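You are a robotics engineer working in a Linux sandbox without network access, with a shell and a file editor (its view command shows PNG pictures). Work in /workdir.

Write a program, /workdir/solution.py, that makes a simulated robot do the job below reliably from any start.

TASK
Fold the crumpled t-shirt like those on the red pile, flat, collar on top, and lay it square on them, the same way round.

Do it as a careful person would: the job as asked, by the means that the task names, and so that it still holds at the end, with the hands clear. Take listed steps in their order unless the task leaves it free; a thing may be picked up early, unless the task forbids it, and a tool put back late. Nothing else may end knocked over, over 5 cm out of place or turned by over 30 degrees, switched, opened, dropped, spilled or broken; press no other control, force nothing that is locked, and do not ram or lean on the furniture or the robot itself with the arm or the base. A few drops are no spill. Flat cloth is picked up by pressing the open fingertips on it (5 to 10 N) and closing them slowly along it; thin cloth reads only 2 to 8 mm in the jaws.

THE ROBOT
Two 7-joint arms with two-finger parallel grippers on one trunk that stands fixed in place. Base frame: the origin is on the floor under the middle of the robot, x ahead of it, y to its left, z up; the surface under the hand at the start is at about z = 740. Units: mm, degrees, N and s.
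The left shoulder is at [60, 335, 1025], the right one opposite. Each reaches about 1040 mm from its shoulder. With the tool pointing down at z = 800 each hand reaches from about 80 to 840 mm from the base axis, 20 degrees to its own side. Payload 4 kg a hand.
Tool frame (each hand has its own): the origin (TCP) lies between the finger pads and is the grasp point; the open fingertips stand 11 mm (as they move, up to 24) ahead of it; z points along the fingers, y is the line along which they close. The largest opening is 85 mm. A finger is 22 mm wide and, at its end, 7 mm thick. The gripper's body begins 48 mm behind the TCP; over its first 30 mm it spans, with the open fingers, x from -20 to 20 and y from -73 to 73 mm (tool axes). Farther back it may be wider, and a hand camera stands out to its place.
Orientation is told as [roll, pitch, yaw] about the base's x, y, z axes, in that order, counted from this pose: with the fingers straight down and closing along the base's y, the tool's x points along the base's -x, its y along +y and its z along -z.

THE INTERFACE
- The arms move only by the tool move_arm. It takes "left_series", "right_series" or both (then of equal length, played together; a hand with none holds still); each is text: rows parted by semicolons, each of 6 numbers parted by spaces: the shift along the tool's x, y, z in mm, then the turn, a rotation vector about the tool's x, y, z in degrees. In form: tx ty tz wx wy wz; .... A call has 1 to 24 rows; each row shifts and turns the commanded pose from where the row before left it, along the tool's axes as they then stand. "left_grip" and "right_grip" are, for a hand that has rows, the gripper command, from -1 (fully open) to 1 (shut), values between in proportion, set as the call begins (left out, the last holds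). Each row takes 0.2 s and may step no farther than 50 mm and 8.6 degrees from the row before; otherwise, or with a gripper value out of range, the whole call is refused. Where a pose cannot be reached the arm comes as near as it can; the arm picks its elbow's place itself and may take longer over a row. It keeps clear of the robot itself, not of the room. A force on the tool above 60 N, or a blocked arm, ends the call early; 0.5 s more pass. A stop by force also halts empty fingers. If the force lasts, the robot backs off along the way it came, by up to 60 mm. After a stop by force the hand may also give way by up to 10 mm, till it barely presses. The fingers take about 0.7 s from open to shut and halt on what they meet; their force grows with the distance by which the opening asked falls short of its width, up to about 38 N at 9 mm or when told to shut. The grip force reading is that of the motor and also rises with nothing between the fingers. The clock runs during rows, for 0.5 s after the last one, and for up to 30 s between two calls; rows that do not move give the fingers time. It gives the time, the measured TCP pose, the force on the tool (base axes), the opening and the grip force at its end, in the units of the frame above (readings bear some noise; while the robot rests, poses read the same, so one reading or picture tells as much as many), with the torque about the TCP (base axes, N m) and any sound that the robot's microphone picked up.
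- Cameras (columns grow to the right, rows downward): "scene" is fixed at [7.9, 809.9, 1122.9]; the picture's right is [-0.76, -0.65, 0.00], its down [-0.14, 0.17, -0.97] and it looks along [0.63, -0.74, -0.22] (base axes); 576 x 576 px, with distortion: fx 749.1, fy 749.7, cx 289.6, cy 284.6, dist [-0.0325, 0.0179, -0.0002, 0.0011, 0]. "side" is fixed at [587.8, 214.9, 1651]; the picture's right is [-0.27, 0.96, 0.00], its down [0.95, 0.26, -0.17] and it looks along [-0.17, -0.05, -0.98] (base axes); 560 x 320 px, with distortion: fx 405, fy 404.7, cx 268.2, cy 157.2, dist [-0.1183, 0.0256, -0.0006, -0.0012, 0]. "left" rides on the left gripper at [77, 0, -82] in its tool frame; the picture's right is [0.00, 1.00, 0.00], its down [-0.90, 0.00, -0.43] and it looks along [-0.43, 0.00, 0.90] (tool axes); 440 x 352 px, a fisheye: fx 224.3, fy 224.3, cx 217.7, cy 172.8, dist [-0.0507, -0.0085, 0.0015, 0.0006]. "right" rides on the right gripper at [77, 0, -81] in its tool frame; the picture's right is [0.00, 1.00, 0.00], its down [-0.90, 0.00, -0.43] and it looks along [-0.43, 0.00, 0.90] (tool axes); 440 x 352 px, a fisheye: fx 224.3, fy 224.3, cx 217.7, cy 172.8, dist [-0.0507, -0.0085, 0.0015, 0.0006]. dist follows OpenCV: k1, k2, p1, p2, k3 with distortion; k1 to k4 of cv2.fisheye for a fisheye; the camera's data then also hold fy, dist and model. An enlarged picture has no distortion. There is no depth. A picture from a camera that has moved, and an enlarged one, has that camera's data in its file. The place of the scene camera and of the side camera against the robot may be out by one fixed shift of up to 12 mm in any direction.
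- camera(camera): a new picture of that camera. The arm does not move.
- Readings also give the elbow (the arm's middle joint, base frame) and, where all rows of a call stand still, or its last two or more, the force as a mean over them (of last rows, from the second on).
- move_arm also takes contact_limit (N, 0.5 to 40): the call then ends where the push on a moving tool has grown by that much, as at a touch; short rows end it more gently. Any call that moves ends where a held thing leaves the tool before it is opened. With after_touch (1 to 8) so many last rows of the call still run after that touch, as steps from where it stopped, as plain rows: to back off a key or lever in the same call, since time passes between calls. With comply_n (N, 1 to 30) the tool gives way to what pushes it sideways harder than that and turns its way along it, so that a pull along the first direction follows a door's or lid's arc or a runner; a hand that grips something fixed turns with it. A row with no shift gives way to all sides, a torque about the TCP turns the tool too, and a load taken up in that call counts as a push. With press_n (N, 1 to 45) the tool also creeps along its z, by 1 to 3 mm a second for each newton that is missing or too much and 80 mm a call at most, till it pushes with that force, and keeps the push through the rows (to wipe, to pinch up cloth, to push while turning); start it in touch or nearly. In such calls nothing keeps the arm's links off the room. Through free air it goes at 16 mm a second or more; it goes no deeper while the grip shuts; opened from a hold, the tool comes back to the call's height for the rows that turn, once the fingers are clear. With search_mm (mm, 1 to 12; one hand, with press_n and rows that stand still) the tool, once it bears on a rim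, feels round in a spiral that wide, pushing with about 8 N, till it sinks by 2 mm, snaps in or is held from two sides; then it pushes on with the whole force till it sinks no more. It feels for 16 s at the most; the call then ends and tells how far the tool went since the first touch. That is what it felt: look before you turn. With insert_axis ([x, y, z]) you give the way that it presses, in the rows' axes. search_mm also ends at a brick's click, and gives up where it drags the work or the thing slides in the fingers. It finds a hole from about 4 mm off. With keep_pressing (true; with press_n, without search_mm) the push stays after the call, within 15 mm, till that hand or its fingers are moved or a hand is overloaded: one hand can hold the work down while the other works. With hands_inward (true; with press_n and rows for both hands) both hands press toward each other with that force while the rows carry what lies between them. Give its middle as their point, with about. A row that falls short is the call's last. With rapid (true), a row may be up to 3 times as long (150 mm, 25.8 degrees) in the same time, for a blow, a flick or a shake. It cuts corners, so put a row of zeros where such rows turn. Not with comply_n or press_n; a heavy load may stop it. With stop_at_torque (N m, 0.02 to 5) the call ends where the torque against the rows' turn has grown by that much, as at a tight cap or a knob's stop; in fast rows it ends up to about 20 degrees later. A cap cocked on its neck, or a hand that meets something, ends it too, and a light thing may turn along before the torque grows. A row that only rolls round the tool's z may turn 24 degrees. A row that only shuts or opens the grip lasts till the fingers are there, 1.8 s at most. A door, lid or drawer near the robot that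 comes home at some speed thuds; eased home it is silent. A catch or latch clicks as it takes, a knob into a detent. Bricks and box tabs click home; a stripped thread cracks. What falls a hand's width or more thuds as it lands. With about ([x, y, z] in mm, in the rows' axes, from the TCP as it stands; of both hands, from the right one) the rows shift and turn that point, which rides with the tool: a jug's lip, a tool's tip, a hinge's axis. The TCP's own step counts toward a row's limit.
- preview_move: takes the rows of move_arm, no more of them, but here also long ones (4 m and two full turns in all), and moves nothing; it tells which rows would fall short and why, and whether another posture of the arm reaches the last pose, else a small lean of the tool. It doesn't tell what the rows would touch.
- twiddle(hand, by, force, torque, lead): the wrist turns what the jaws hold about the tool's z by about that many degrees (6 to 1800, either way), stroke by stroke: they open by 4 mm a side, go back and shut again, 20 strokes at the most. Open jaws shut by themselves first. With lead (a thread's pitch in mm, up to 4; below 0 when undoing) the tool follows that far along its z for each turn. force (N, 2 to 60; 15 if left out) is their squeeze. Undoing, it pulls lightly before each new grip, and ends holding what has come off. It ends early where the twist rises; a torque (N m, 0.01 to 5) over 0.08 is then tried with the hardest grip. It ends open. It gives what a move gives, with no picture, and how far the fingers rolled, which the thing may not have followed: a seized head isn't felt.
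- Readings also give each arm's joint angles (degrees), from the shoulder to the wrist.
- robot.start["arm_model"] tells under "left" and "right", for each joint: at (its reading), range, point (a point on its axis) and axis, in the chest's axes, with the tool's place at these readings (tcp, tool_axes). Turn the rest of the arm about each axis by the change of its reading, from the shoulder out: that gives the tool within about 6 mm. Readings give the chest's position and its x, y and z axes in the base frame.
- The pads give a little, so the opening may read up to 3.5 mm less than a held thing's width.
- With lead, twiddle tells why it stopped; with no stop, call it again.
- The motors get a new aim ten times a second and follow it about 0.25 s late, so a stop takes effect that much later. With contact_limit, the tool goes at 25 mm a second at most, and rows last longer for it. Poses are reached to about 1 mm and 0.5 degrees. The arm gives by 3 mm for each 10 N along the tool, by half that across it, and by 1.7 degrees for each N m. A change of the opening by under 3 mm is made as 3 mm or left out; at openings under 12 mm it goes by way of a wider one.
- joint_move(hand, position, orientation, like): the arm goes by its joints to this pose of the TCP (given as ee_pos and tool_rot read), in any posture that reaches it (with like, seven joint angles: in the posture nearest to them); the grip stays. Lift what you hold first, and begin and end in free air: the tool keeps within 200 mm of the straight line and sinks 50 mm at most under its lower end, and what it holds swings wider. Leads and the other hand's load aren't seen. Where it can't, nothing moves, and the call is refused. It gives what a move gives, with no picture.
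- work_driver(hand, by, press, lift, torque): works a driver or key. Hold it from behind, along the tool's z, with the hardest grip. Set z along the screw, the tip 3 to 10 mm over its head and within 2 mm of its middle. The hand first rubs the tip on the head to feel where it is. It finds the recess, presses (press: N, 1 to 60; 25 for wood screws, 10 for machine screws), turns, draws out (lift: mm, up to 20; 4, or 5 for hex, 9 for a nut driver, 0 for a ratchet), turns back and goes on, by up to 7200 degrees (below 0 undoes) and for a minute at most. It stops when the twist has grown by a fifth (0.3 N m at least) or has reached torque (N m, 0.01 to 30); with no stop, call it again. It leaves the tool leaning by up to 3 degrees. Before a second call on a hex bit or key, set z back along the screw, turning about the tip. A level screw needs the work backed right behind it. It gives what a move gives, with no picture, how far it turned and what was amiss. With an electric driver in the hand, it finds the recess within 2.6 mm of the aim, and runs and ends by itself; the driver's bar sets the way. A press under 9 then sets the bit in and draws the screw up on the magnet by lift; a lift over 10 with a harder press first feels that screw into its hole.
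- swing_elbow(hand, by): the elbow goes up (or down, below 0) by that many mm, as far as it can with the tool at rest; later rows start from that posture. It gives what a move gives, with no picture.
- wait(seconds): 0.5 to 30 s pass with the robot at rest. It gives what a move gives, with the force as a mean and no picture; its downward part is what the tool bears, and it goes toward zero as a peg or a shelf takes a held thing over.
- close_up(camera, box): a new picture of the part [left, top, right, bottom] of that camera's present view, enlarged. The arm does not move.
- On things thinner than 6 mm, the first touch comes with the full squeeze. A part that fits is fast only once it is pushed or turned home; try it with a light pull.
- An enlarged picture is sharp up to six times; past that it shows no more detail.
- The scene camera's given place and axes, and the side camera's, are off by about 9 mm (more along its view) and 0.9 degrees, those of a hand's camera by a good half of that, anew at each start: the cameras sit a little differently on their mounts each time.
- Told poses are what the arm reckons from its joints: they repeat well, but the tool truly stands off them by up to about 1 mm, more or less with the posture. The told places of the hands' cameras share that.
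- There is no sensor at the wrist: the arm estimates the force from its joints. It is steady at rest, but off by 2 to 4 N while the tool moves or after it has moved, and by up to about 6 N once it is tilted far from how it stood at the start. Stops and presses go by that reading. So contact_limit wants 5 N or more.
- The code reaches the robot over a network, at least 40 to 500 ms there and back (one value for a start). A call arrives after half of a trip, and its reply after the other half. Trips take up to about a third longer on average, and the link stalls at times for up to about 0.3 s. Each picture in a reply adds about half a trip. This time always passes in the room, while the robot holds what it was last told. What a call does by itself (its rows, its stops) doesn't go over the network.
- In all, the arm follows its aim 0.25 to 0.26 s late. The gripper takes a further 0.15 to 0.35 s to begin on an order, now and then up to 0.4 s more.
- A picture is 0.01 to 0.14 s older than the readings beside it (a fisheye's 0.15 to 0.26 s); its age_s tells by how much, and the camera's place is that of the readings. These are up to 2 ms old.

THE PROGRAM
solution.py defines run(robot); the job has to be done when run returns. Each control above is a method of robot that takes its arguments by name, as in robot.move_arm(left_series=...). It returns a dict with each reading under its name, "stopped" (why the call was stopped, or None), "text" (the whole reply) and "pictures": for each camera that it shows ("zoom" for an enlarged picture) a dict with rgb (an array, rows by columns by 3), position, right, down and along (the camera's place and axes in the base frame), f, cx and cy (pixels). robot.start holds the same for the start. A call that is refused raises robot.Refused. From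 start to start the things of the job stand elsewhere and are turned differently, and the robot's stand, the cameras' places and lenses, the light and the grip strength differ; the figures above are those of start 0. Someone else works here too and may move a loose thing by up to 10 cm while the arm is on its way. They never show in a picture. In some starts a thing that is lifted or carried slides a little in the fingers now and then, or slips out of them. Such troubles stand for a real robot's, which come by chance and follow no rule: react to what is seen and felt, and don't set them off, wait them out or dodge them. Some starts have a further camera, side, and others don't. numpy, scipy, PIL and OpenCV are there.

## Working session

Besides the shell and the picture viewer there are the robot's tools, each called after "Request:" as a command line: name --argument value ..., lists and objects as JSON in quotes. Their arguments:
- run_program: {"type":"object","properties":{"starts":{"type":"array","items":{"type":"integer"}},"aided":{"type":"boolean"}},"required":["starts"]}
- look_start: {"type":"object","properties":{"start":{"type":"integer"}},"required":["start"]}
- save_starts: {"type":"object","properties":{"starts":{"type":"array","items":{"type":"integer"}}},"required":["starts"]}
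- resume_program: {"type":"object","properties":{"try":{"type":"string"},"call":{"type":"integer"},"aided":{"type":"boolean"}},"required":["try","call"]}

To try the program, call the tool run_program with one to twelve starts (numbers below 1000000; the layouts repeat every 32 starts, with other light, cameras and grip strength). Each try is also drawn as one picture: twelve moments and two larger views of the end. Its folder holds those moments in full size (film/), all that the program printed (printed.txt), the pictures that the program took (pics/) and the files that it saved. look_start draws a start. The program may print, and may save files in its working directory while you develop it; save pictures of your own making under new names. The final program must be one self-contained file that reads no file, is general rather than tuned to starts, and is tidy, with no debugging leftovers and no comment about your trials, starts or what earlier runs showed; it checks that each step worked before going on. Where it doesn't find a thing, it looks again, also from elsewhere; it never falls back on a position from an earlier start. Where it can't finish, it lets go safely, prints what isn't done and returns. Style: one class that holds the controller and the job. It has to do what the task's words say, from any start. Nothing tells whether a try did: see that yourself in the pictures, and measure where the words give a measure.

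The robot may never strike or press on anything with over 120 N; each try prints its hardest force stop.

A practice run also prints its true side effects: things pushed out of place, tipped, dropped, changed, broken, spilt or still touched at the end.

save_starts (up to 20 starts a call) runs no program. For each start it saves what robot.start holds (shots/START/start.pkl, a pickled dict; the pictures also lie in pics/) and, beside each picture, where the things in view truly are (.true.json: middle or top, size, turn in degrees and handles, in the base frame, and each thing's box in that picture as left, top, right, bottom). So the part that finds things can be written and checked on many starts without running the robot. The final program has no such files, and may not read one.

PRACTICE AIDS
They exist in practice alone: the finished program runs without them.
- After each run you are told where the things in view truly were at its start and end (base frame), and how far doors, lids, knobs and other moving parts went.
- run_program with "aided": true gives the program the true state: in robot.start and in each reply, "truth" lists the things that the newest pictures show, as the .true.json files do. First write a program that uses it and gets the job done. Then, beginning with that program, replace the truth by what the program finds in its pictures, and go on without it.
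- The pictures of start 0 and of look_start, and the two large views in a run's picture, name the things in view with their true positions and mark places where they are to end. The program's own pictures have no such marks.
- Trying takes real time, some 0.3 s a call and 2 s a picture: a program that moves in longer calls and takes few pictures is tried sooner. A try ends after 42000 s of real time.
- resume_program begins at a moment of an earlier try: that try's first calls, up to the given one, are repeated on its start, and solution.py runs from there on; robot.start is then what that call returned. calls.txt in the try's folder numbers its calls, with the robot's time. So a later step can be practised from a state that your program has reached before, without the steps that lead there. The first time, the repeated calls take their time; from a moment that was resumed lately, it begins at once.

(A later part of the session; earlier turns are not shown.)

```bash
cd /workdir; cat dev/src/c_ctl.py
```

```text
class Trouble(Exception):
    """A step didn't go as planned."""


class OutOfReach(Trouble):
    """The arms can't follow a plan."""


class OutOfTries(Exception):
    """The shirt has been handled so often that going on is of no use."""


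class ShirtFolder:
    """The controller of both arms, and the job."""

    def __init__(self, robot):
        self.robot = robot
        self.state = dict(robot.start)
        self.mounts = {hand: np.zeros(6) for hand in HANDS}
        self.edges = np.array([[150.0, -350.0], [950.0, 450.0]])
        self.pile, self.pile_size, self.pile_top = None, None, TABLE + 36
        self.shirt_place, self.shirt_length, self.held = None, SHIRT_LENGTH, None
        self.pinches, self.last_lay, self.shunned = 0, np.zeros(3), []
        self.random = np.random.default_rng(0)

    # The room

    @property
    def pile_middle(self):
        return place(self.pile, (0, self.pile_size[1] / 2))

    def pile_distance(self, points):
        """The distance of places on the table from the pile, negative on it."""
        half, depth = self.pile_size[0] / 2 + 8, self.pile_size[1] + 8
        return box_distance(within(self.pile, points), np.array([-half, -8]), np.array([half, depth]))

    def table_margin(self, points):
        return -box_distance(points, *self.edges)

    def clearance(self, points):
        """The distance of points from the table, the pile and what may stand round the table."""
        x, y, z = np.moveaxis(points, -1, 0)
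        (_, right), (far, left) = self.edges
        free = np.minimum.reduce([z - TABLE, far - x, left + 220 - y, y - right + 220])
        if self.pile is None:
            return free
        return np.minimum(free, np.hypot(np.maximum(self.pile_distance(points[..., :2]), 0),
                                         np.maximum(z - self.pile_top - 6, 0)))

    # Moving the arms

    def call(self, control, **arguments):
        try:
            reply = getattr(self.robot, control)(**arguments)
        except self.robot.Refused as refusal:
            raise Trouble(f"{control} was refused: {refusal}") from None
        self.state.update(reply)
        return reply

    def axes(self, hand):
        return Rotation.from_euler("xyz", self.state[hand + "_tool_rot"], degrees=True).as_matrix() * [-1, 1, -1]

    def pose(self, hand):
        axes = self.axes(hand)
        yaw, roll, pitch = Rotation.from_matrix(axes * [1, -1, -1]).as_euler("ZXY", degrees=True)
        return np.r_[self.state[hand + "_ee_pos"] + tip_offset(axes), yaw, -pitch, roll]

    def holds(self, hand):
        return 0.7 < self.state[hand + "_width"] < 18

    def rows_for(self, tracks, step, turn):
        """The poses, row by row, that take the hands along their tracks together."""
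        stops = {}
        for hand, track in tracks.items():
            stops[hand] = np.vstack([self.pose(hand), track])
            out = heading(stops[hand][:, :2] - SHOULDER[hand][:2])
            stops[hand][:, 3] = out + wrap(stops[hand][:, 3] - out)
        stops = np.stack(list(stops.values()), 1)
        rows = []
        for a, b in zip(stops, stops[1:]):
            for count in itertools.count(1):
                poses = np.linspace(a, b, count + 1)
                tcp, axes = tool_frame(poses)
                cosine = ((axes[1:] * axes[:-1]).sum((-1, -2)) - 1) / 2
                if length(np.diff(tcp, axis=0)).max() <= step and cosine.min() >= np.cos(np.radians(turn)):
                    break
            rows += list(poses[1:])
        return dict(zip(tracks, np.swapaxes(rows, 0, 1)))

    def series(self, rows):
        """These poses as the steps that move_arm takes."""
        arguments = {}
        for hand, poses in rows.items():
            tcp, axes = tool_frame(np.vstack([self.pose(hand), poses]))
            back = np.swapaxes(axes[:-1], 1, 2)
            shifts = (back @ np.diff(tcp, axis=0)[..., None])[..., 0]
            turns = Rotation.from_matrix(back @ axes[1:]).as_rotvec(degrees=True)
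            arguments[hand + "_series"] = ";".join(" ".join(f"{v:.3f}" for v in row) for row in np.hstack([shifts, turns]))
        return arguments

    def rehearse(self, tracks):
        """Makes sure that the arms, as they stand, can follow these tracks."""
        for step in (150, 250, 500):
            rows = self.rows_for(tracks, step, step / 6)
            if len(next(iter(rows.values()))) <= 24:
                break
        if "fall short" in self.call("preview_move", **self.series(rows))["text"]:
            raise OutOfReach("the arms would fall short")

    def move(self, tracks, step=45, opening=None, rest=0, **options):
        """Takes the hands through their poses. Returns whether a touch (contact_limit) ended it."""
        if step > 50:
            options["rapid"] = True
        if opening is not None:
            options.update({hand + "_grip": 1 - 2 * opening / 85 for hand in tracks})
        holders = [hand for hand in tracks if opening is None and self.holds(hand)]
        while True:
            rows = self.rows_for(tracks, step, 22 if step > 50 else 7.5)
            rows = {hand: np.vstack([poses] + [poses[-1:]] * rest) for hand, poses in rows.items()}
            part = {hand: poses[:24] for hand, poses in rows.items()}
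            stopped = self.call("move_arm", **self.series(part), **options)["stopped"]
            if not all(map(self.holds, holders)):
                raise Trouble("the cloth slipped from the fingers")
            if stopped and "contact_limit" in options and "as was asked" in stopped:
                return True
            if stopped:
                raise Trouble(f"the arm {stopped}")
            for hand, poses in part.items():
                if length(self.pose(hand)[:3] - poses[-1, :3]) > 16:
                    raise OutOfReach(f"the {hand} hand fell short")
            tracks, rest = {hand: poses[24:] for hand, poses in rows.items()}, 0
            if not len(next(iter(tracks.values()))):
                return False

    def grip(self, hands, opening):
        self.call("move_arm", **{hand + "_series": "0 0 0 0 0 0" for hand in hands},
                  **{hand + "_grip": 1 - 2 * opening / 85 for hand in hands})

    def parked(self, hand):
        y = np.clip(SIDE[hand] * 620, self.edges[0, 1] - 80, self.edges[1, 1] + 80)
        return np.array([430, y, TABLE + 280, SIDE[hand] * 30, 0, 0], float)

    def eased(self, tracks, give, drift=LOOSE_DRIFT):
        """Tracks turned as far as reach and clearance demand, their cost and the strain left.

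        A hand without a track is taken to be parked.
        """
        count = len(next(iter(tracks.values())))
        wanted = {hand: np.array(tracks.get(hand, [self.parked(hand)] * count), float) for hand in HANDS}
        gives = {hand: np.broadcast_to(give, (count, 3)) * float(hand in tracks) for hand in HANDS}
        poses, cost, left = ease(wanted, gives, drift, self.clearance)
        return {hand: poses[hand] for hand in tracks}, cost, left

    def plans_for(self, tracks, give, drift=LOOSE_DRIFT):
        """What eased gives for each side that the hands' cameras may be on, the best first."""
        plans = [(None, np.inf, np.inf)]
        for flips in itertools.product((False, True), repeat=len(tracks)):
            wanted = {hand: turned_round(track) if flip else np.array(track, float)
                      for (hand, track), flip in zip(tracks.items(), flips)}
            twist = [np.abs(wrap(w[:, 3] - heading(w[:, :2] - SHOULDER[hand][:2]))).max()
                     for hand, w in wanted.items()]
            if max(twist) < 170:
                poses, cost, left = self.eased(wanted, give, drift)
                plans.append((poses, cost + sum(twist) / 200, left))
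        return sorted(plans, key=lambda plan: plan[1])

    def fold_plans(self, tracks, give):
        """The plans for the two tracks of a fold, whichever hand takes which, the best first."""
        return sorted((plan for order in (HANDS, HANDS[::-1])
                       for plan in self.plans_for(dict(zip(order, tracks)), give, FOLD_DRIFT)), key=lambda plan: plan[1])

    def travel(self, goals, **options):
        """A quick move through free air; a hand without a goal is parked."""
        goals = {hand: goals.get(hand, self.parked(hand)) for hand in HANDS}
        tracks = self.rows_for({hand: [pose] for hand, pose in goals.items()}, 250, 50)
        count = len(tracks["left"])
        tracks = self.eased(tracks, np.full((count, 3), 25.0))[0]
        rows = self.rows_for(tracks, 20, 7.5)
        gap = gaps(*(arm_model(hand, rows[hand], self.clearance)[0] for hand in HANDS)).min(-1)
        if gap.min() < min(60, gap[0] - 6, gap[-1] - 6):
            raise OutOfReach("the arms would pass too near each other")
        self.move(tracks, step=135, **options)

    def bearing(self, hand, pose):
        return heading(pose[:2] - SHOULDER[hand][:2])

    def wound_up(self, hand):
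        """Whether an arm's first joint has turned far away from its hand, or its wrist has flipped."""
        joints = self.state[hand + "_joint angles"]
        return abs(joints[0] + SIDE[hand] * self.bearing(hand, self.pose(hand))) > 70 or joints[5] < 0

    def unwind(self, hand, pose):
        """Takes an arm to a pose by its joints, into the posture with the elbow up."""
        tcp, axes = tool_frame(pose)
        turn = Rotation.from_matrix(axes * [-1, 1, -1]).as_euler("xyz", degrees=True)
        out = self.bearing(hand, pose)
        self.call("joint_move", hand=hand, position=tcp.tolist(), orientation=turn.tolist(),
                  like=[float(-SIDE[hand] * out), 10, 0, 80, 0, 80, float(SIDE[hand] * wrap(out - pose[3]))])

    def rise(self, hands):
        """Lifts those of these hands that are low."""
        for hand in hands:
            if self.pose(hand)[2] < TABLE + 140:
                with suppress(Trouble):
                    self.move({hand: [np.r_[self.pose(hand)[:2], TABLE + 170, self.pose(hand)[3:]]]})

    def park(self):
        """Takes both hands aside, with the arms in their plain posture."""
        try:
            self.travel({})
        except OutOfReach:
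            self.rise(HANDS)
            with suppress(Trouble):
                self.unwind("right", self.parked("right"))
        for hand in HANDS:
            if self.wound_up(hand) or length(self.pose(hand)[:3] - self.parked(hand)[:3]) > 40:
                self.unwind(hand, self.parked(hand))

    # Handling cloth. A plan holds each hand's poses: over the pinch, at the pinch, those that
    # carry the cloth, and one that leads away after it is let go.

    def touch_down(self, poses):
        """Lowers the hands to their poses, each of them stopping early where it meets something."""
        if self.move({hand: [pose] for hand, pose in poses.items()}, step=10, contact_limit=13):
            for hand, pose in poses.items():
                if len(poses) > 1 and self.state[hand + "_ft_force"][2] < 8:
                    self.touch_down({hand: pose})

    def approach(self, plans, opening):
        """Brings the open hands over the pinches of the first plan that the arms can follow; returns that plan."""
        for plan in plans:
            self.park()
            with suppress(Trouble):
                higher = {hand: poses[:1] + [0, 0, 50, 0, 0, 0] for hand, poses in plan.items()}
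                for hand, poses in self.eased(higher, 25)[0].items():
                    self.unwind(hand, poses[0])
            with suppress(OutOfReach):
                self.travel({hand: poses[0] for hand, poses in plan.items()}, opening=opening)
                self.rehearse({hand: poses[1:-1] for hand, poses in plan.items()})
                return plan
        raise OutOfReach("the arms would fall short")

    def pinch(self, plans, opening, thickness=0):
        """Presses the open fingertips on the cloth and closes them; once more, a little aside, if they get too little.

        Returns the plan that is to be followed.
        """
        plan = self.approach(plans, opening)
        self.pinches += 1
        if self.pinches > MOST_PINCHES:
            raise OutOfTries("the shirt couldn't be folded")
        spots, rise = {hand: poses[1] for hand, poses in plan.items()}, -36
        for last in (False, True):
            self.move({hand: [np.r_[spot[:2], self.pose(hand)[2] + rise, spot[3:]]] for hand, spot in spots.items()},
                      opening=opening)
            self.touch_down(spots)
            self.grip(spots, 0)
            weak = [hand for hand in spots if not self.holds(hand) or not last and self.state[hand + "_width"] < thickness]
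            if not weak:
                return plan
            self.grip(plan if last else weak, opening)
            aside = {hand: unit(heading(spots[hand][:2] - self.shirt_place)) * (7 if thickness else -5) for hand in weak}
            spots, rise = {hand: spots[hand] + np.r_[aside[hand], -1.5, 0, 0, 0] for hand in weak}, 20
        raise Trouble("a pinch missed the cloth")

    def leave(self, poses):
        """Takes the open hands off the cloth."""
        try:
            self.move({hand: [pose] for hand, pose in poses.items()})
        except Trouble:
            self.rise(poses)

    def lay_down(self, tracks, step, release):
        """Follows the tracks, gently to their last pose but one, lets go there and leaves by the last."""
        self.move({hand: poses[:-2] for hand, poses in tracks.items()}, step=step)
        self.move({hand: poses[-2:-1] for hand, poses in tracks.items()}, contact_limit=15)
        self.grip(tracks, release)
        self.leave({hand: poses[-1] for hand, poses in tracks.items()})

    def smooth_down(self, tracks, forward):
        """Like lay_down, but the fingers open on the cloth and stroke it forward, which undoes their pleat."""
        def short_of_end(back, up):
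            return {hand: np.r_[poses[-2, :2] - back * forward, TABLE + up, poses[-2, 3:]] for hand, poses in tracks.items()}

        self.move({hand: [*poses[:-3], short_of_end(85, 65)[hand], short_of_end(22, 24)[hand]]
                   for hand, poses in tracks.items()}, step=49)
        self.touch_down(short_of_end(36, 1))
        self.grip(tracks, 44)
        self.move({hand: [pose] for hand, pose in short_of_end(6, -1.5).items()}, contact_limit=15)
        self.leave(short_of_end(6, 70))

    # Looking

    def picture(self, hand, box=None):
        """A picture from a hand's camera, or a part of it enlarged, with the camera's true place."""
        if box is None:
            picture = dict(self.call("camera", camera=hand)["pictures"][hand])
        else:
            picture = dict(self.call("close_up", camera=hand, box=box)["pictures"]["zoom"])
        axes, mount = self.axes(hand), self.mounts[hand]
        picture["position"] = picture["position"] + axes @ mount[:3]
        for axis in ("right", "down", "along"):
            picture[axis] = Rotation.from_rotvec(axes @ mount[3:], degrees=True).apply(picture[axis])
        return picture

    def look(self, centre, half, hand=None, turn=0):
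        """Holds a hand over a place; returns its camera's whole picture and that place enlarged."""
        hand = hand or ("left" if centre[1] > 0 else "right")
        out = self.bearing(hand, centre)
        back = max(45, length(centre - SHOULDER[hand][:2]) - 580)
        lean = np.degrees(np.arctan2(back - 45, 520)) * unit(turn)
        pose = np.r_[centre - back * unit(out), TABLE + 440, out + turn, 18 + lean[0], -lean[1]]
        try:
            self.travel({hand: pose}, opening=85, rest=2)
        except OutOfReach:
            self.park()
            self.travel({hand: pose}, opening=85, rest=2)
        whole = self.picture(hand)
        rim = project(whole, np.c_[centre + half * unit(np.arange(0, 360, 30)), np.full(12, TABLE)])
        size = whole["rgb"].shape[1::-1]
        box = np.r_[np.clip(rim.min(0), 0, size), np.clip(rim.max(0), 0, size)]
        return whole, self.picture(hand, [int(v) for v in box])

    def survey(self):
        """Finds the pile, the table's edges and, roughly, the shirt."""
        for hand in HANDS:
            self.unwind(hand, np.array([400, SIDE[hand] * 280, TABLE + 450, 0, 28, 0], float))
        self.call("wait", seconds=0.5)
        pictures = {hand: self.picture(hand) for hand in HANDS}
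        elsewhere = (self.look(np.array([550.0, y]), 300)[0] for y in (-250, 250, 1, 550))
        for group in itertools.chain([pictures.values()], ([picture] for picture in elsewhere)):
            fits = [fit for fit in (find_pile(top_view(picture, self.pile_top)) for picture in group) if fit]
            if fits:
                break
        else:
            raise Trouble("the pile wasn't found")
        self.pile, self.pile_size, _ = min(fits, key=lambda fit: fit[2])
        views, centre = {hand: top_view(picture, TABLE) for hand, picture in pictures.items()}, self.pile_middle
        ends = [find_edge([views[hand]], centre, 1, SIDE[hand], centre[0] + [-80, 250]) for hand in HANDS[::-1]]
        self.edges = np.c_[[find_edge(views.values(), centre, 0, sign, ends) for sign in (-1, 1)], ends]
        self.calibrate()
        self.shirt_place = self.shirt_hint(pictures.values())

    def calibrate(self):
        """Finds how the hands' cameras sit, and the pile's height, from views of its print."""
        for _ in range(3):
            self.measure_pile()
            near_pile = self.pile_distance(VIEW_POINTS) < 0
            sightings = []
            for hand, turn in itertools.product(HANDS, (-70, 0, 70)):
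                picture = self.look(self.pile_middle, 170, hand, turn)[1]
                white = cloth_and_print(top_view(picture, self.pile_top))[1] & near_pile
                if area(white) > 500:
                    sightings.append((hand, self.axes(hand), picture["position"], np.r_[middle(white), self.pile_top]))
            if len(sightings) > 4:
                mounts, point, misfit = mount_errors(sightings)
                if misfit < 2.5:
                    self.mounts, self.pile_top = mounts, point[2]
                    break
        self.pile_size = self.measure_pile()

    def measure_pile(self):
        """Brings the pile's frame up to date from straight above; returns its size."""
        for hand, half in ((None, 190), (None, 300), ("left", 300), ("right", 300)):
            fit = find_pile(top_view(self.look(self.pile_middle, half, hand)[1], self.pile_top), self.pile_middle)
            if fit:
                before, self.pile = self.pile_middle, fit[0]
                if length(self.pile_middle - before) < 40:
                    break
        if not fit:
            raise Trouble("the pile isn't to be seen")
        return fit[1]

    def pile_shadow(self, picture, height=TABLE):
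        """What the pile covers in a picture's top view at this height."""
        eye, outline = picture["position"], place(self.pile, packet_outline(*self.pile_size))
        rims = [eye[:2] + (outline - eye[:2]) * (eye[2] - height) / (eye[2] - z) for z in (TABLE, self.pile_top)]
        return grown(filled(cv2.convexHull(np.vstack(rims).astype(np.float32))[:, 0]), 14)

    def loose_cloth(self, picture, height=3):
        """The largest piece of cloth beside the pile in a picture (or None), and the print in it."""
        cloth, white = cloth_and_print(top_view(picture, TABLE + height))
        cloth &= ~self.pile_shadow(picture) & (self.table_margin(VIEW_POINTS) > -100)
        parts = regions(ndimage.binary_opening(cloth, iterations=2), 6000)
        if not parts:
            return None, white
        shirt = regions(cloth & grown(parts[0], 10), 0)[0]
        return shirt, white & shirt

    def shirt_hint(self, pictures):
        """About where these pictures show the shirt, or None."""
        found = [mask for mask in (self.loose_cloth(picture)[0] for picture in pictures) if mask is not None]
        return middle(max(found, key=area)) if found else None

    def see_shirt(self, height=3):
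        """The shirt's mask and its print in a top view, seen from straight above; empty if it isn't on the table."""
        elsewhere = [np.array([self.edges[0, 0] + 330, y]) for y in np.linspace(*self.edges[:, 1], 6)[1:-1]]
        pile_checked = False
        for _ in range(10):
            if self.shirt_place is None and not elsewhere:
                break
            centre = elsewhere.pop(0) if self.shirt_place is None else self.shirt_place
            whole, enlarged = self.look(centre, 320)
            fit = find_pile(top_view(whole, self.pile_top), self.pile_middle)
            if not pile_checked and fit and length(place(fit[0], (0, fit[1][1] / 2)) - self.pile_middle) > 30:
                pile_checked = True
                with suppress(Trouble):
                    self.measure_pile()
            self.shirt_place = self.shirt_hint([whole])
            if self.shirt_place is not None and length(self.shirt_place - centre) < 110:
                shirt, white = self.loose_cloth(enlarged, height)
                if shirt is None or (grown(shirt, 5) & (top_view(enlarged, TABLE + height).max(-1) == 0)).any():
                    return self.loose_cloth(whole, height)
                return shirt, white
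        return np.zeros((2,) + VIEW_SHAPE, bool)
```

```bash
cd /workdir; cat dev/src/d_job.py
```

```text
    # Laying the shirt out. A lay ends with the hands at a frame's origin, moving along its
    # heading, with the cloth behind them.

    def crowding(self, frames, body, fringe):
        """How badly cloth lies in each frame: its body and its fringe, over an edge or by the pile."""
        total = 0
        for points, margin, scale in ((body, 22, 9), (fringe, 8, 35)):
            points = place(frames[:, None], points)
            for free in (self.table_margin(points), self.pile_distance(points) - 25):
                total = total + (np.maximum(margin - free, 0).max(-1) / scale) ** 2
        return total

    def frames_for(self, body, fringe, then):
        """The frames that have room for the cloth, and what each costs, the next steps included."""
        (near, right), (_, left) = self.edges
        frames = np.stack(np.meshgrid(np.arange(near + 24, 900, 20), np.arange(max(right, -700), min(left, 700), 15),
                                      np.arange(-180, 180, 10)), -1).reshape(-1, 3)
        frames = frames[self.table_margin(place(frames[:, None], body[::3])).min(-1) > -10]
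        cost = self.crowding(frames, np.vstack([body, (body[::2] + body.mean(0)) / 2, body.mean(0)]), fringe)
        frames, cost = frames[cost < cost.min() + 40], cost[cost < cost.min() + 40]
        return frames, cost + then(frames)

    def plan_lay(self, pinches, span, hang, room, give, flips=(False,), check=lambda frame: 0):
        """Chooses where to lay the cloth, and with which hands; returns the frame and plans for it.

        pinches holds one pinch or two, the latter with the cloth on the left of the line from
        the second to the first. room holds the frames that come into question and their costs;
        check gives a closer estimate of what the next steps cost.
        """
        frames, cost = room
        stations = np.array([(0, hang + 55, hang + 28), (0, 62, 52), (0, 12, 5), (0, 0, 70)], float)
        landing = place(frames[:, None], list(itertools.product(np.linspace(-span / 2, span / 2, 7), (0, 35, 70))))
        cost = cost + 1000 * (self.pile_distance(landing).min(-1) < 32)
        cost = cost + sum(40 * alike(frames, frame) for frame in self.shunned)
        options = []
        for order, flip in itertools.product(itertools.permutations(HANDS, len(pinches)), flips):
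            across = np.array([1, -1]) * (-span if flip else span) / 2
            grasp = {hand: pinch[hand] for hand, pinch in zip(order, pinches) if hand in pinch}
            tips = {hand: raised(frames, stations + [x, 0, 0]) for hand, x in zip(order, across)}
            if not grasp:
                continue
            turn = np.zeros(len(frames))
            if len(order) == 2:
                turn = (wrap(heading(tips["left"][:, 0] - tips["right"][:, 0]) - 90)
                        - wrap(heading(grasp["left"] - grasp["right"]) - 90))
            start = effort({hand: np.array([[*grasp[hand][:2], 0]]) for hand in order},
                           {hand: grasp[hand][2] for hand in order})
            total = cost + effort(tips)[:, :3].sum(-1) + 2 * start + (turn / 60) ** 2 + flip
            for _ in range(6):
                k = total.argmin()
                options.append((total[k], cost[k], frames[k], (grasp, {hand: tips[hand][k] for hand in order}, turn[k])))
                total = np.where(alike(frames, frames[k]), np.inf, total)
        choices = []
        for _, own, frame, way in sorted(options, key=lambda option: option[0])[:8]:
            ways = self.plans_for(self.lay_tracks(*way), give)
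            _, total, left = ways[0]
            later = check(frame) if left <= MOST_STRAIN else 0
            choices.append((left > MOST_STRAIN or own > 1000, own + total / 2 + 4 * left ** 2 + later,
                            frame, workable(ways, total + 50)))
            if left < 1.6 and later < 12:
                break
        impossible, _, frame, plans = min(choices, key=lambda choice: choice[:2])
        self.last_lay = frame
        if impossible:
            raise OutOfReach("the arms can't lay the shirt out")
        return frame, plans

    def lay_tracks(self, grasp, tips, turn):
        """The hands' poses from these pinches through these places, turning by so many degrees."""
        start, (*goal, high) = np.mean(list(grasp.values()), 0)[:2], np.mean(list(tips.values()), 0)[0]
        inward = self.shirt_place - start
        inward *= min(1, 55 / max(length(inward), 1))
        centre, high = 0.6 * (start + inward) + 0.4 * np.array(goal), high - 10
        if self.pile_distance(np.linspace(start + inward, goal, 12)).min() < 70:
            centre, high = start + inward, high + 60
        floor = self.pile_top - TABLE + 4 if self.pile_distance(start) < 0 and len(grasp) == 1 else 0
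        tracks = {}
        for hand, stations in tips.items():
            spot, yaw = grasp[hand][:2], grasp[hand][2]
            midway = centre + length(spot - start) * unit(heading(spot - start) + 0.6 * turn)
            track = [(*spot, floor + 90, yaw), (*spot, floor - 0.5, yaw), (*(spot + inward - 0.04 * (spot - start)), floor + 110, yaw),
                     (*midway, high, yaw + 0.6 * turn), *[(*s, yaw + turn) for s in stations]]
            tracks[hand] = np.c_[track, np.zeros((len(track), 2))] + [0, 0, TABLE, 0, 0, 0]
        return tracks

    def spanned(self, plan, span, part):
        """A part of a plan with the hands no farther apart than this."""
        tracks = {hand: poses[part].copy() for hand, poses in plan.items()}
        apart = tracks["left"][:, :2] - tracks["right"][:, :2]
        for hand, poses in tracks.items():
            poses[:, :2] -= SIDE[hand] * apart / 2 * np.maximum(1 - span / length(apart), 0)[:, None]
        return self.eased(tracks, LOOSE_GIVE[part])[0]

    def hang_and_lay(self, frame, plans, smooth=False):
        """Lifts the cloth with both hands, pulls it just taut between them and lays it out."""
        plan = self.pinch(plans, 32)
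        apart = length(plan["left"][:, :2] - plan["right"][:, :2])
        span = min(0.95 * apart[1], apart[4])
        self.move(self.spanned(plan, span, slice(2, 5)), step=49)
        taut = self.move({hand: poses[4:5] for hand, poses in plan.items()}, contact_limit=6)
        span = max(span, length(self.pose("left")[:2] - self.pose("right")[:2]) - (18 if taut else 4))
        if smooth:
            self.smooth_down(self.spanned(plan, span, slice(4, None)), unit(frame[2]))
        else:
            self.lay_down(self.spanned(plan, span, slice(4, None)), 49, 32)
        self.held, self.shirt_place = place(frame, mirrored([(span / 2, 12)])), place(frame, (0, 170))

    def pinchable(self, shirt):
        """The part of the shirt's mask where fingers have the table under them and room."""
        return shirt & (self.table_margin(VIEW_POINTS) > 8) & (self.pile_distance(VIEW_POINTS) > 22)

    def draw_out(self, pinch, in_hand=False):
        """Hangs the shirt from one pinch and lays it as a strip, whose far end is one of its corners."""
        def then(frames):
            return 2 * shared_effort(frames, [(0, 20, 150), (0, 420, 150)]).min(0)

        body = resample(mirrored([(20, -10), (70, 200), (70, 440)]), 70)
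        room = self.frames_for(body, mirrored([(110, 330), (60, 520)]), then)
        frame, plans = self.plan_lay([pinch], 0, 475, room, LOOSE_GIVE)
        plan = plans[0] if in_hand else self.pinch(plans, 32)
        self.lay_down({hand: poses[4 if in_hand else 2:] for hand, poses in plan.items()}, 49, 32)
        self.held, self.shirt_place = place(frame, [(1, 0), (-1, 0)]), place(frame, (0, 230))

    def take_back(self):
        """Draws the shirt off the pile."""
        self.shirt_place = place(self.pile, (0, 80))
        self.draw_out({hand: np.r_[self.shirt_place, self.bearing(hand, self.shirt_place)] for hand in HANDS})

    def spread(self, shirt, tips):
        """Hangs the shirt from two tips and lays it out."""
        def then(frames):
            return 2 * shared_effort(frames, mirrored([(130, 310, 0)]), 0).min(0) + (frames[:, 2] / 45) ** 2

        pinches = [find_pinch(self.pinchable(shirt), tip) for tip in tips]
        if within(np.r_[tips[0], heading(tips[0] - tips[1]) - 90], self.shirt_place)[1] < 0:
            pinches.reverse()
        body = resample(mirrored([(235, -5), (160, 60), (150, 345)]), 70)
        room = self.frames_for(body, mirrored([(255, 0), (200, 150), (150, 400)]), then)
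        self.hang_and_lay(*self.plan_lay(pinches, 450, 335, room, LOOSE_GIVE, flips=(False, True)))

    def fold_effort(self, frames):
        """A quick estimate of how hard a shirt that lies flat in each of these frames is to fold and stack."""
        total = (shared_effort(frames, mirrored([(58, 225, 0)]), 90) + shared_effort(frames, mirrored([(58, 85, 280)]))
                 + sum(shared_effort(self.pile[None], mirrored([point])) for point in ((58, 20, 260), (58, 190, 50)))).min(0)
        for side in (1, -1):
            total += (2 * shared_effort(frames, [(side * 100, down, 0) for down in (44, 410)], 0)
                      + shared_effort(frames, [(-side * 70, down, 180) for down in (44, 410)])).min(0)
        turn = wrap(frames[:, 2] - self.pile[2])
        return total + (wrap(frames[:, 2]) / 70) ** 2 + (turn / 45) ** 2 + (turn / 55) ** 4

    def fold_cost(self, frame):
        """What it costs to fold and stack a shirt that lies flat in this frame, and the greatest strain in it."""
        plans = [self.tuck_plans(frame, side, 84, 175)[0] for side in (1, -1)] + [self.stack_plans(frame)[0]]
        return sum(plan[1] for plan in plans), max(plan[2] for plan in plans)

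    def lay_flat(self, shirt, tips, by_hem):
        """Hangs the shirt from its hem or its shoulders and lays it, the same side up, where it can be folded.

        tips holds the shirt's left corner and its right one. Returns the frame meant for the shirt.
        """
        sign, held, span, hang = (-1, SHIRT_LENGTH - 7, 297, 415) if by_hem else (1, 70, 324, 350)

        def collar(frames):
            return np.append(place(frames, (0, -sign * held)), frames[..., 2:] + 180 * by_hem, -1)

        pinches = [find_pinch(self.pinchable(shirt), tip, heading(tips[0] - tips[1])) for tip in tips[::sign]]
        body, sleeves = resample(tucked(OUTLINE, 160, 160), 60), mirrored(HALF_OUTLINE[5:8])
        room = self.frames_for(sign * (body - [0, held]), sign * (sleeves - [0, held]),
                               lambda frames: self.fold_effort(collar(frames)))
        frame, plans = self.plan_lay(pinches, span, hang, room, NEAT_GIVE, check=lambda frame: self.fold_cost(collar(frame))[0])
        self.hang_and_lay(frame, plans, smooth=True)
        return collar(frame)

    def nearest_tips(self, shirt, points):
        edge = contour(self.pinchable(shirt))
        return edge[length(edge[:, None] - points).argmin(0)]

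    def turn_over(self, shirt, frame):
        """Hangs the flat shirt from one side and lays it with its other face up; returns the frame meant for it."""
        choices = []
        for side in (1, -1):
            ends = (np.array([SLEEVE_TIP, HALF_OUTLINE[-1]]) * [side, 1])[::-side]
            tips = self.nearest_tips(shirt, place(frame, ends))
            cost = shared_effort(frame[None], np.c_[ends, [100, 100]]).min() + length(tips - place(frame, ends)).sum() / 40
            choices.append((cost, tips))
        pinches = [find_pinch(self.pinchable(shirt), tip) for tip in min(choices, key=lambda choice: choice[0])[1]]
        first, second = (pinch["left"][:2] for pinch in pinches)
        held = np.r_[(first + second) / 2, heading(first - second) - 90]

        def laid(points):
            return within(held, place(frame, points)) * [-1, 1] + [0, 12]

        def then(frames):
            total = 0
            for down, weight in ((415, 2), (70, 1)):
                left, right = np.swapaxes(raised(frames, np.c_[laid([(-140, down), (140, down)]), [0, 0]]), 0, 1)
                up = heading(left - right) - 90
                total += weight * np.minimum(effort({"left": left, "right": right}, dict.fromkeys(HANDS, up)), 25)
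            return total + (wrap(up) / 50) ** 2

        room = self.frames_for(laid(resample(tucked(OUTLINE, 150, 150), 60)), laid(mirrored(HALF_OUTLINE[6:8])), then)
        goal, plans = self.plan_lay(pinches, length(first - second) + 10, 405, room, LOOSE_GIVE, flips=(True,))
        self.hang_and_lay(goal, plans)
        collar, hem = place(goal, laid([(0, 0), (0, SHIRT_LENGTH)]))
        return np.r_[collar, heading(collar - hem)]
```

```bash
cd /workdir; cat dev/src/e_job.py dev/src/f_run.py
```

```text
    # Opening the shirt out

    def fitted(self, shirt, frame, lines):
        """The shirt's frame, length and fold lines, and the errors along its body's outline."""
        def visible(points):
            return (self.table_margin(points) > 6) & (self.pile_distance(points) > 35)

        return fit_outline(shirt, frame, lines, visible)

    def fit_whole(self, shirt, white, hem, meant):
        """The frame of the shirt if it lies spread out (else None), and by how far it isn't flat with its print up."""
        guesses = [] if meant is None else [meant]
        if hem is not None:
            up = heading(hem[0] - hem[1]) - 90
            guesses.append(np.r_[hem.mean(0) + SHIRT_LENGTH * unit(up), up])
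        fits = [fit for fit in (self.fitted(shirt, guess, {}) for guess in guesses) if np.percentile(fit[3], 70) < 16]
        if not fits:
            return None, np.inf
        frame, self.shirt_length, _, errors = min(fits, key=lambda fit: fit[3].mean())
        aside = abs(within(frame, middle(white))[0]) if area(white) > 2000 else np.inf
        return frame, max(np.percentile(errors, 90), aside, (SHIRT_LENGTH - self.shirt_length) / 2)

    def sharpest_tip(self, shirt):
        edge = contour(self.pinchable(shirt))
        tips = np.c_[edge, np.full(len(edge), 100)]
        reach = np.minimum(*(effort({hand: tips}) for hand in HANDS))
        score = corners(edge)[1] + 0.4 * length(edge - middle(shirt)) - 8 * reach - 100 * (self.pile_distance(edge) < 35)
        return edge[score.argmax()]

    def far_tips(self, shirt):
        """The tip that hung lowest from the line last held, and the tip farthest from that."""
        edge = contour(self.pinchable(shirt))
        depth = length(edge[:, None] - np.linspace(*self.held, 12)).min(-1)
        sharp = 0.25 * corners(edge)[1]
        first = edge[(depth + sharp).argmax()]
        return first, edge[(length(edge - first) + sharp).argmax()]

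    def outer_tips(self, shirt, frame):
        """The two tips that reach out farthest to the sides, well away from the hem: the sleeves."""
        edge = contour(self.pinchable(shirt))
        across, down = within(frame, edge).T
        return [edge[(side * across - 0.5 * np.maximum(down, SLEEVE_TIP[1])).argmax()] for side in (1, -1)]

    def any_spot(self, shirt):
        spots = VIEW_POINTS[self.pinchable(shirt)]
        return spots[self.random.integers(len(spots))]

    def open_out(self):
        """Works on the shirt till it lies flat with its print up; returns its frame.

        Hung from any point, its lowest point is a corner. Hung from two corners in turn, it soon
        hangs from its sleeves, which frees the hem; hung from the hem, it frees the collar.
        """
        meant, steps, setbacks = None, [], 0
        while setbacks < 7:
            shirt, white = self.see_shirt()
            step, hem, frame = "take back", None, None
            if area(self.pinchable(shirt)) > 12000:
                hem = find_hem(shirt, meant)
                frame, misfit = self.fit_whole(shirt, white, hem, meant)
                if setbacks and hem is None and frame is not None:
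                    hem = self.nearest_tips(shirt, place(frame, mirrored([HALF_OUTLINE[-1]])))
                flat_lays = sum(done in FLAT_LAYS for done in steps)
                if steps and steps[-1] in FLAT_LAYS and misfit < 8 + 2 * flat_lays:
                    if self.can_fold(frame):
                        return frame
                    self.shunned.append(self.last_lay)
                step = self.next_step(steps, shirt, white, hem, frame)
                if flat_lays >= 8 or setbacks >= (2 if frame is None else 4):
                    step = "draw out"
                elif setbacks >= 2:
                    step = "shoulders" if step == "hem" else "hem"
            elif setbacks >= 2:
                raise OutOfTries("the shirt is out of sight or out of reach")
            try:
                meant, setbacks = self.take_step(step, shirt, hem, meant if frame is None else frame, setbacks), 0
                steps = [] if step in ("take back", "draw out") else steps + [step]
            except Trouble as trouble:
                setbacks += 1
                if self.recover(trouble):
                    meant, steps = None, []
        raise Trouble("the shirt couldn't be laid flat")

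    def next_step(self, steps, shirt, white, hem, frame):
        """What to do with the shirt as it lies, after these steps since it was last drawn out."""
        last = steps[-1] if steps else None
        if frame is not None and area(white) < 400 and last in FLAT_LAYS:
            # Too little cloth shows where the shirt has been flattened from the side.
            return "turn over" if area(shirt) > 116000 else "draw out"
        if hem is not None and last != "hem" and (frame is not None or len(steps) < 12):
            return "hem"
        if frame is not None:
            return "shoulders"
        patience = 6 if area(shirt) > 72000 else 4
        return "spread" if self.held is not None and steps.count("spread") < patience else "draw out"

    def take_step(self, step, shirt, hem, frame, setbacks):
        """Handles the shirt, which lies about in that frame if one is known. Returns the frame meant for it, or None."""
        if step == "hem":
            return self.lay_flat(shirt, hem, by_hem=True)
        if step == "shoulders":
            return self.lay_flat(shirt, self.nearest_tips(shirt, place(frame, mirrored([SHOULDER_SEAM]))), by_hem=False)
        if step == "turn over":
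            return self.turn_over(shirt, frame)
        if step == "spread":
            self.spread(shirt, self.far_tips(shirt) if frame is None else self.outer_tips(shirt, frame))
        elif step == "draw out":
            tip = (self.any_spot(shirt) if setbacks >= 2 else
                   self.sharpest_tip(shirt) if self.held is None else self.far_tips(shirt)[0])
            self.draw_out(find_pinch(self.pinchable(shirt), tip))
        else:
            self.take_back()
        return None

    def recover(self, trouble):
        """Frees the hands after a step that failed. Returns whether cloth was laid down."""
        if isinstance(trouble, OutOfReach):
            self.shunned.append(self.last_lay)
        return self.let_go()

    def let_go(self):
        """Frees and parks both hands, laying down what they hold. Returns whether they held cloth."""
        holder = min(filter(self.holds, HANDS), default=None,
                     key=lambda hand: length(self.pose(hand)[:2] - SHOULDER[hand][:2]))
        self.grip([hand for hand in HANDS if hand != holder], 45)
        self.rise(HANDS)
        if holder:
            with suppress(Trouble):
                self.unwind(OTHER[holder], self.parked(OTHER[holder]))
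            self.put_down(holder)
        with suppress(Trouble):
            self.park()
        return holder is not None

    def put_down(self, hand):
        """Lays the shirt that hangs from this hand out as a strip, or else lowers it on a free place."""
        spots = np.linspace(self.edges[0] + 250, (self.edges[0, 0] + 250, self.edges[1, 1] - 250), 30)
        spot = spots[(np.abs(spots[:, 1] - SIDE[hand] * 280) + 9 * np.maximum(170 - self.pile_distance(spots), 0)).argmin()]
        high, low = self.eased({hand: [(*spot, TABLE + up, self.bearing(hand, spot), 0, 0) for up in (470, 60)]}, 40)[0][hand]
        self.held, self.shirt_place = None, spot
        with suppress(Trouble):
            self.unwind(hand, high)
            self.draw_out({hand: high[[0, 1, 3]]}, in_hand=True)
        if self.holds(hand):
            with suppress(Trouble):
                self.travel({hand: low})
        self.grip([hand], 45)
        self.rise([hand])

    # Folding

    taper, apart, land, narrow = 2, 56, 22, 4

    def tuck_plans(self, frame, side, line, height):
        """Plans to lift the shirt along a line and lay it back so that the side beyond ends up under."""
        path = [(0, 90, 0), (0, -0.5, 0), (-0.8 * height, height, 0), (-0.95 * height, height - 5, 0),
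                (-65, 55, 20), (-15, 20, 30), (20, 6, 30), (10, 70, 15)]
        tracks = [[(*place(frame, (side * (line + wider + out), down)), TABLE + up, frame[2], 0, -side * roll)
                   for out, up, roll in path] for wider, down in ((-self.taper, 44), (self.taper, self.shirt_length - 17))]
        return self.fold_plans(tracks, [(14, 45, roll) for roll in (10, 0, 30, 30, 20, 20, 20, 40)])

    def stack_plans(self, strip):
        """Plans to lift the strip across its middle and lay it on the pile so that its lower half ends up under."""
        fold, top = self.pile_size[1] - 2, self.pile_top + 6
        goal = np.r_[self.pile[:2], strip[2] + wrap(self.pile[2] - strip[2])]
        path = [(strip, fold, TABLE + 90, 0), (strip, fold, TABLE - 1, 0), (strip, fold - 85, TABLE + 125, 12),
                (strip, fold - 130, top + 235, 25), (goal, 15 - self.land, top + 225, 25), (goal, 25 - self.land, top + 195, 25),
                (goal, 96, top + 150, 25), (goal, 160, top + 60, 25), (goal, fold - 32, top + 8, 35), (goal, fold - 9, top + 60, 25)]
        tracks = [[(*place(at, (side * self.apart, down)), z, at[2] + 90, 0, -lean) for at, down, z, lean in path] for side in (1, -1)]
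        return self.fold_plans(tracks, [(10, 17, roll) for roll in (10, 4, 30, 40, 45, 45, 40, 35, 30, 40)])

    def can_fold(self, frame):
        """Whether the arms can fold a shirt that lies flat in this frame, and bring it onto the pile."""
        if self.fold_cost(frame)[1] <= MOST_STRAIN:
            with suppress(OutOfReach):
                self.approach(workable(self.stack_plans(frame), 60 + 40 * len(self.shunned)), 70)
                return True
        return False

    def fold(self, options, opening, thickness=0):
        """Carries out the best of these plans that the arms can follow."""
        plan = self.pinch(workable(options, options[0][1] + 70, 1.5 * MOST_STRAIN), opening, thickness)
        self.held = None
        self.lay_down({hand: poses[2:] for hand, poses in plan.items()}, 35, 24)

    def fold_sides(self, frame):
        """Tucks both sides under; returns the frame in the middle of the strip that is left."""
        lines, half = {}, self.pile_size[0] / 2 - self.narrow
        first = min((1, -1), key=lambda side: length(place(frame, (side * 150, 200)) - self.pile_middle))
        for side, height in ((first, 190), (-first, 165)):
            line = half - 1 - 0.5 * (lines[first] - half) if lines else half - 3
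            self.fold(self.tuck_plans(frame, side, line, height), 30)
            shirt, white = self.see_shirt()
            if area(white) < 2000:
                raise Trouble("the print isn't on top after a tuck")
            frame, self.shirt_length, lines, errors = self.fitted(
                shirt, np.r_[place(frame, (side * 15, 0)), frame[2]], {**lines, side: line})
            if np.percentile(errors, 90) > 14 or abs(lines[side] - half) > 20:
                raise Trouble("a side didn't fold under neatly")
        return np.r_[place(frame, ((lines[1] - lines[-1]) / 2, 0)), frame[2]]

    def inspect(self):
        """How far the shirt on the pile is off in each respect, as shares of what may pass."""
        picture = self.look(self.pile_middle, 230)[1]
        white = cloth_and_print(top_view(picture, self.pile_top + 30))[1] & (self.pile_distance(VIEW_POINTS) < 0)
        if area(white) < 2000:
            return {"its print isn't on top": np.inf}
        view = top_view(picture, self.pile_top + 15)
        shirt, bare = shirt_and_pile(view, white)
        frame, size, _ = fit_packet(shirt, self.pile_middle, [self.pile[2]])
        edge, wanted = contour(shirt), self.pile_size + 6
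        own, on_pile = within(frame, edge), within(self.pile, edge) - [0, self.pile_size[1] / 2]
        missing = edge_distance(shirt)(place(frame, resample(packet_outline(*size), 6)))
        plain = box_distance(within(frame, VIEW_POINTS), size * [-0.5, 0.28], size * [0.5, 1]) < -14
        return {"its size is off": np.abs([size - wanted, np.ptp(own, axis=0) - wanted - 4]).max() / 20,
                "a part sticks out": box_distance(own, size * [-0.5, 0], size * [0.5, 1]).max() / 13,
                "it isn't square": missing.max() / 18,
                "it isn't smooth": unevenness(view, shirt & plain & ~grown(white, 7)) / 0.07,
                "its collar isn't in the middle": abs(within(frame, middle(white))[0]) / 14,
                "its edges are off": np.abs([on_pile.min(0) + wanted / 2, on_pile.max(0) - wanted / 2]).max() / 20,
                "it lies askew": abs(wrap(frame[2] - self.pile[2])) / 7,
                "the pile has moved": area(bare & ~self.pile_shadow(picture, self.pile_top + 15)) / 1000}

    def work(self):
        """Does the job, starting afresh where a step fails. Returns what is still amiss, or None."""
        self.survey()
        for _ in range(8):
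            try:
                strip = self.fold_sides(self.open_out())
                self.measure_pile()
                self.fold(self.stack_plans(strip), 70, 5.5)
                self.shirt_place = None
                # The margin of safety is given up bit by bit as the chances for a better fold run out.
                passes = 1 + max(self.pinches - 24, 0) / 110
                amiss = ", ".join(flaw for flaw, share in self.inspect().items() if share > passes)
                if not amiss or self.pinches > MOST_PINCHES - 16:
                    break
            except Trouble as trouble:
                amiss = str(trouble)
                self.recover(trouble)
        return amiss or None

def run(robot):
    folder = ShirtFolder(robot)
    try:
        amiss = folder.work()
    except (Trouble, OutOfTries) as trouble:
        amiss = str(trouble)
    with suppress(Trouble):
        folder.let_go()
    print(f"Not done: the shirt doesn't lie neatly on the pile ({amiss})." if amiss else "The shirt lies folded on the pile.")
```

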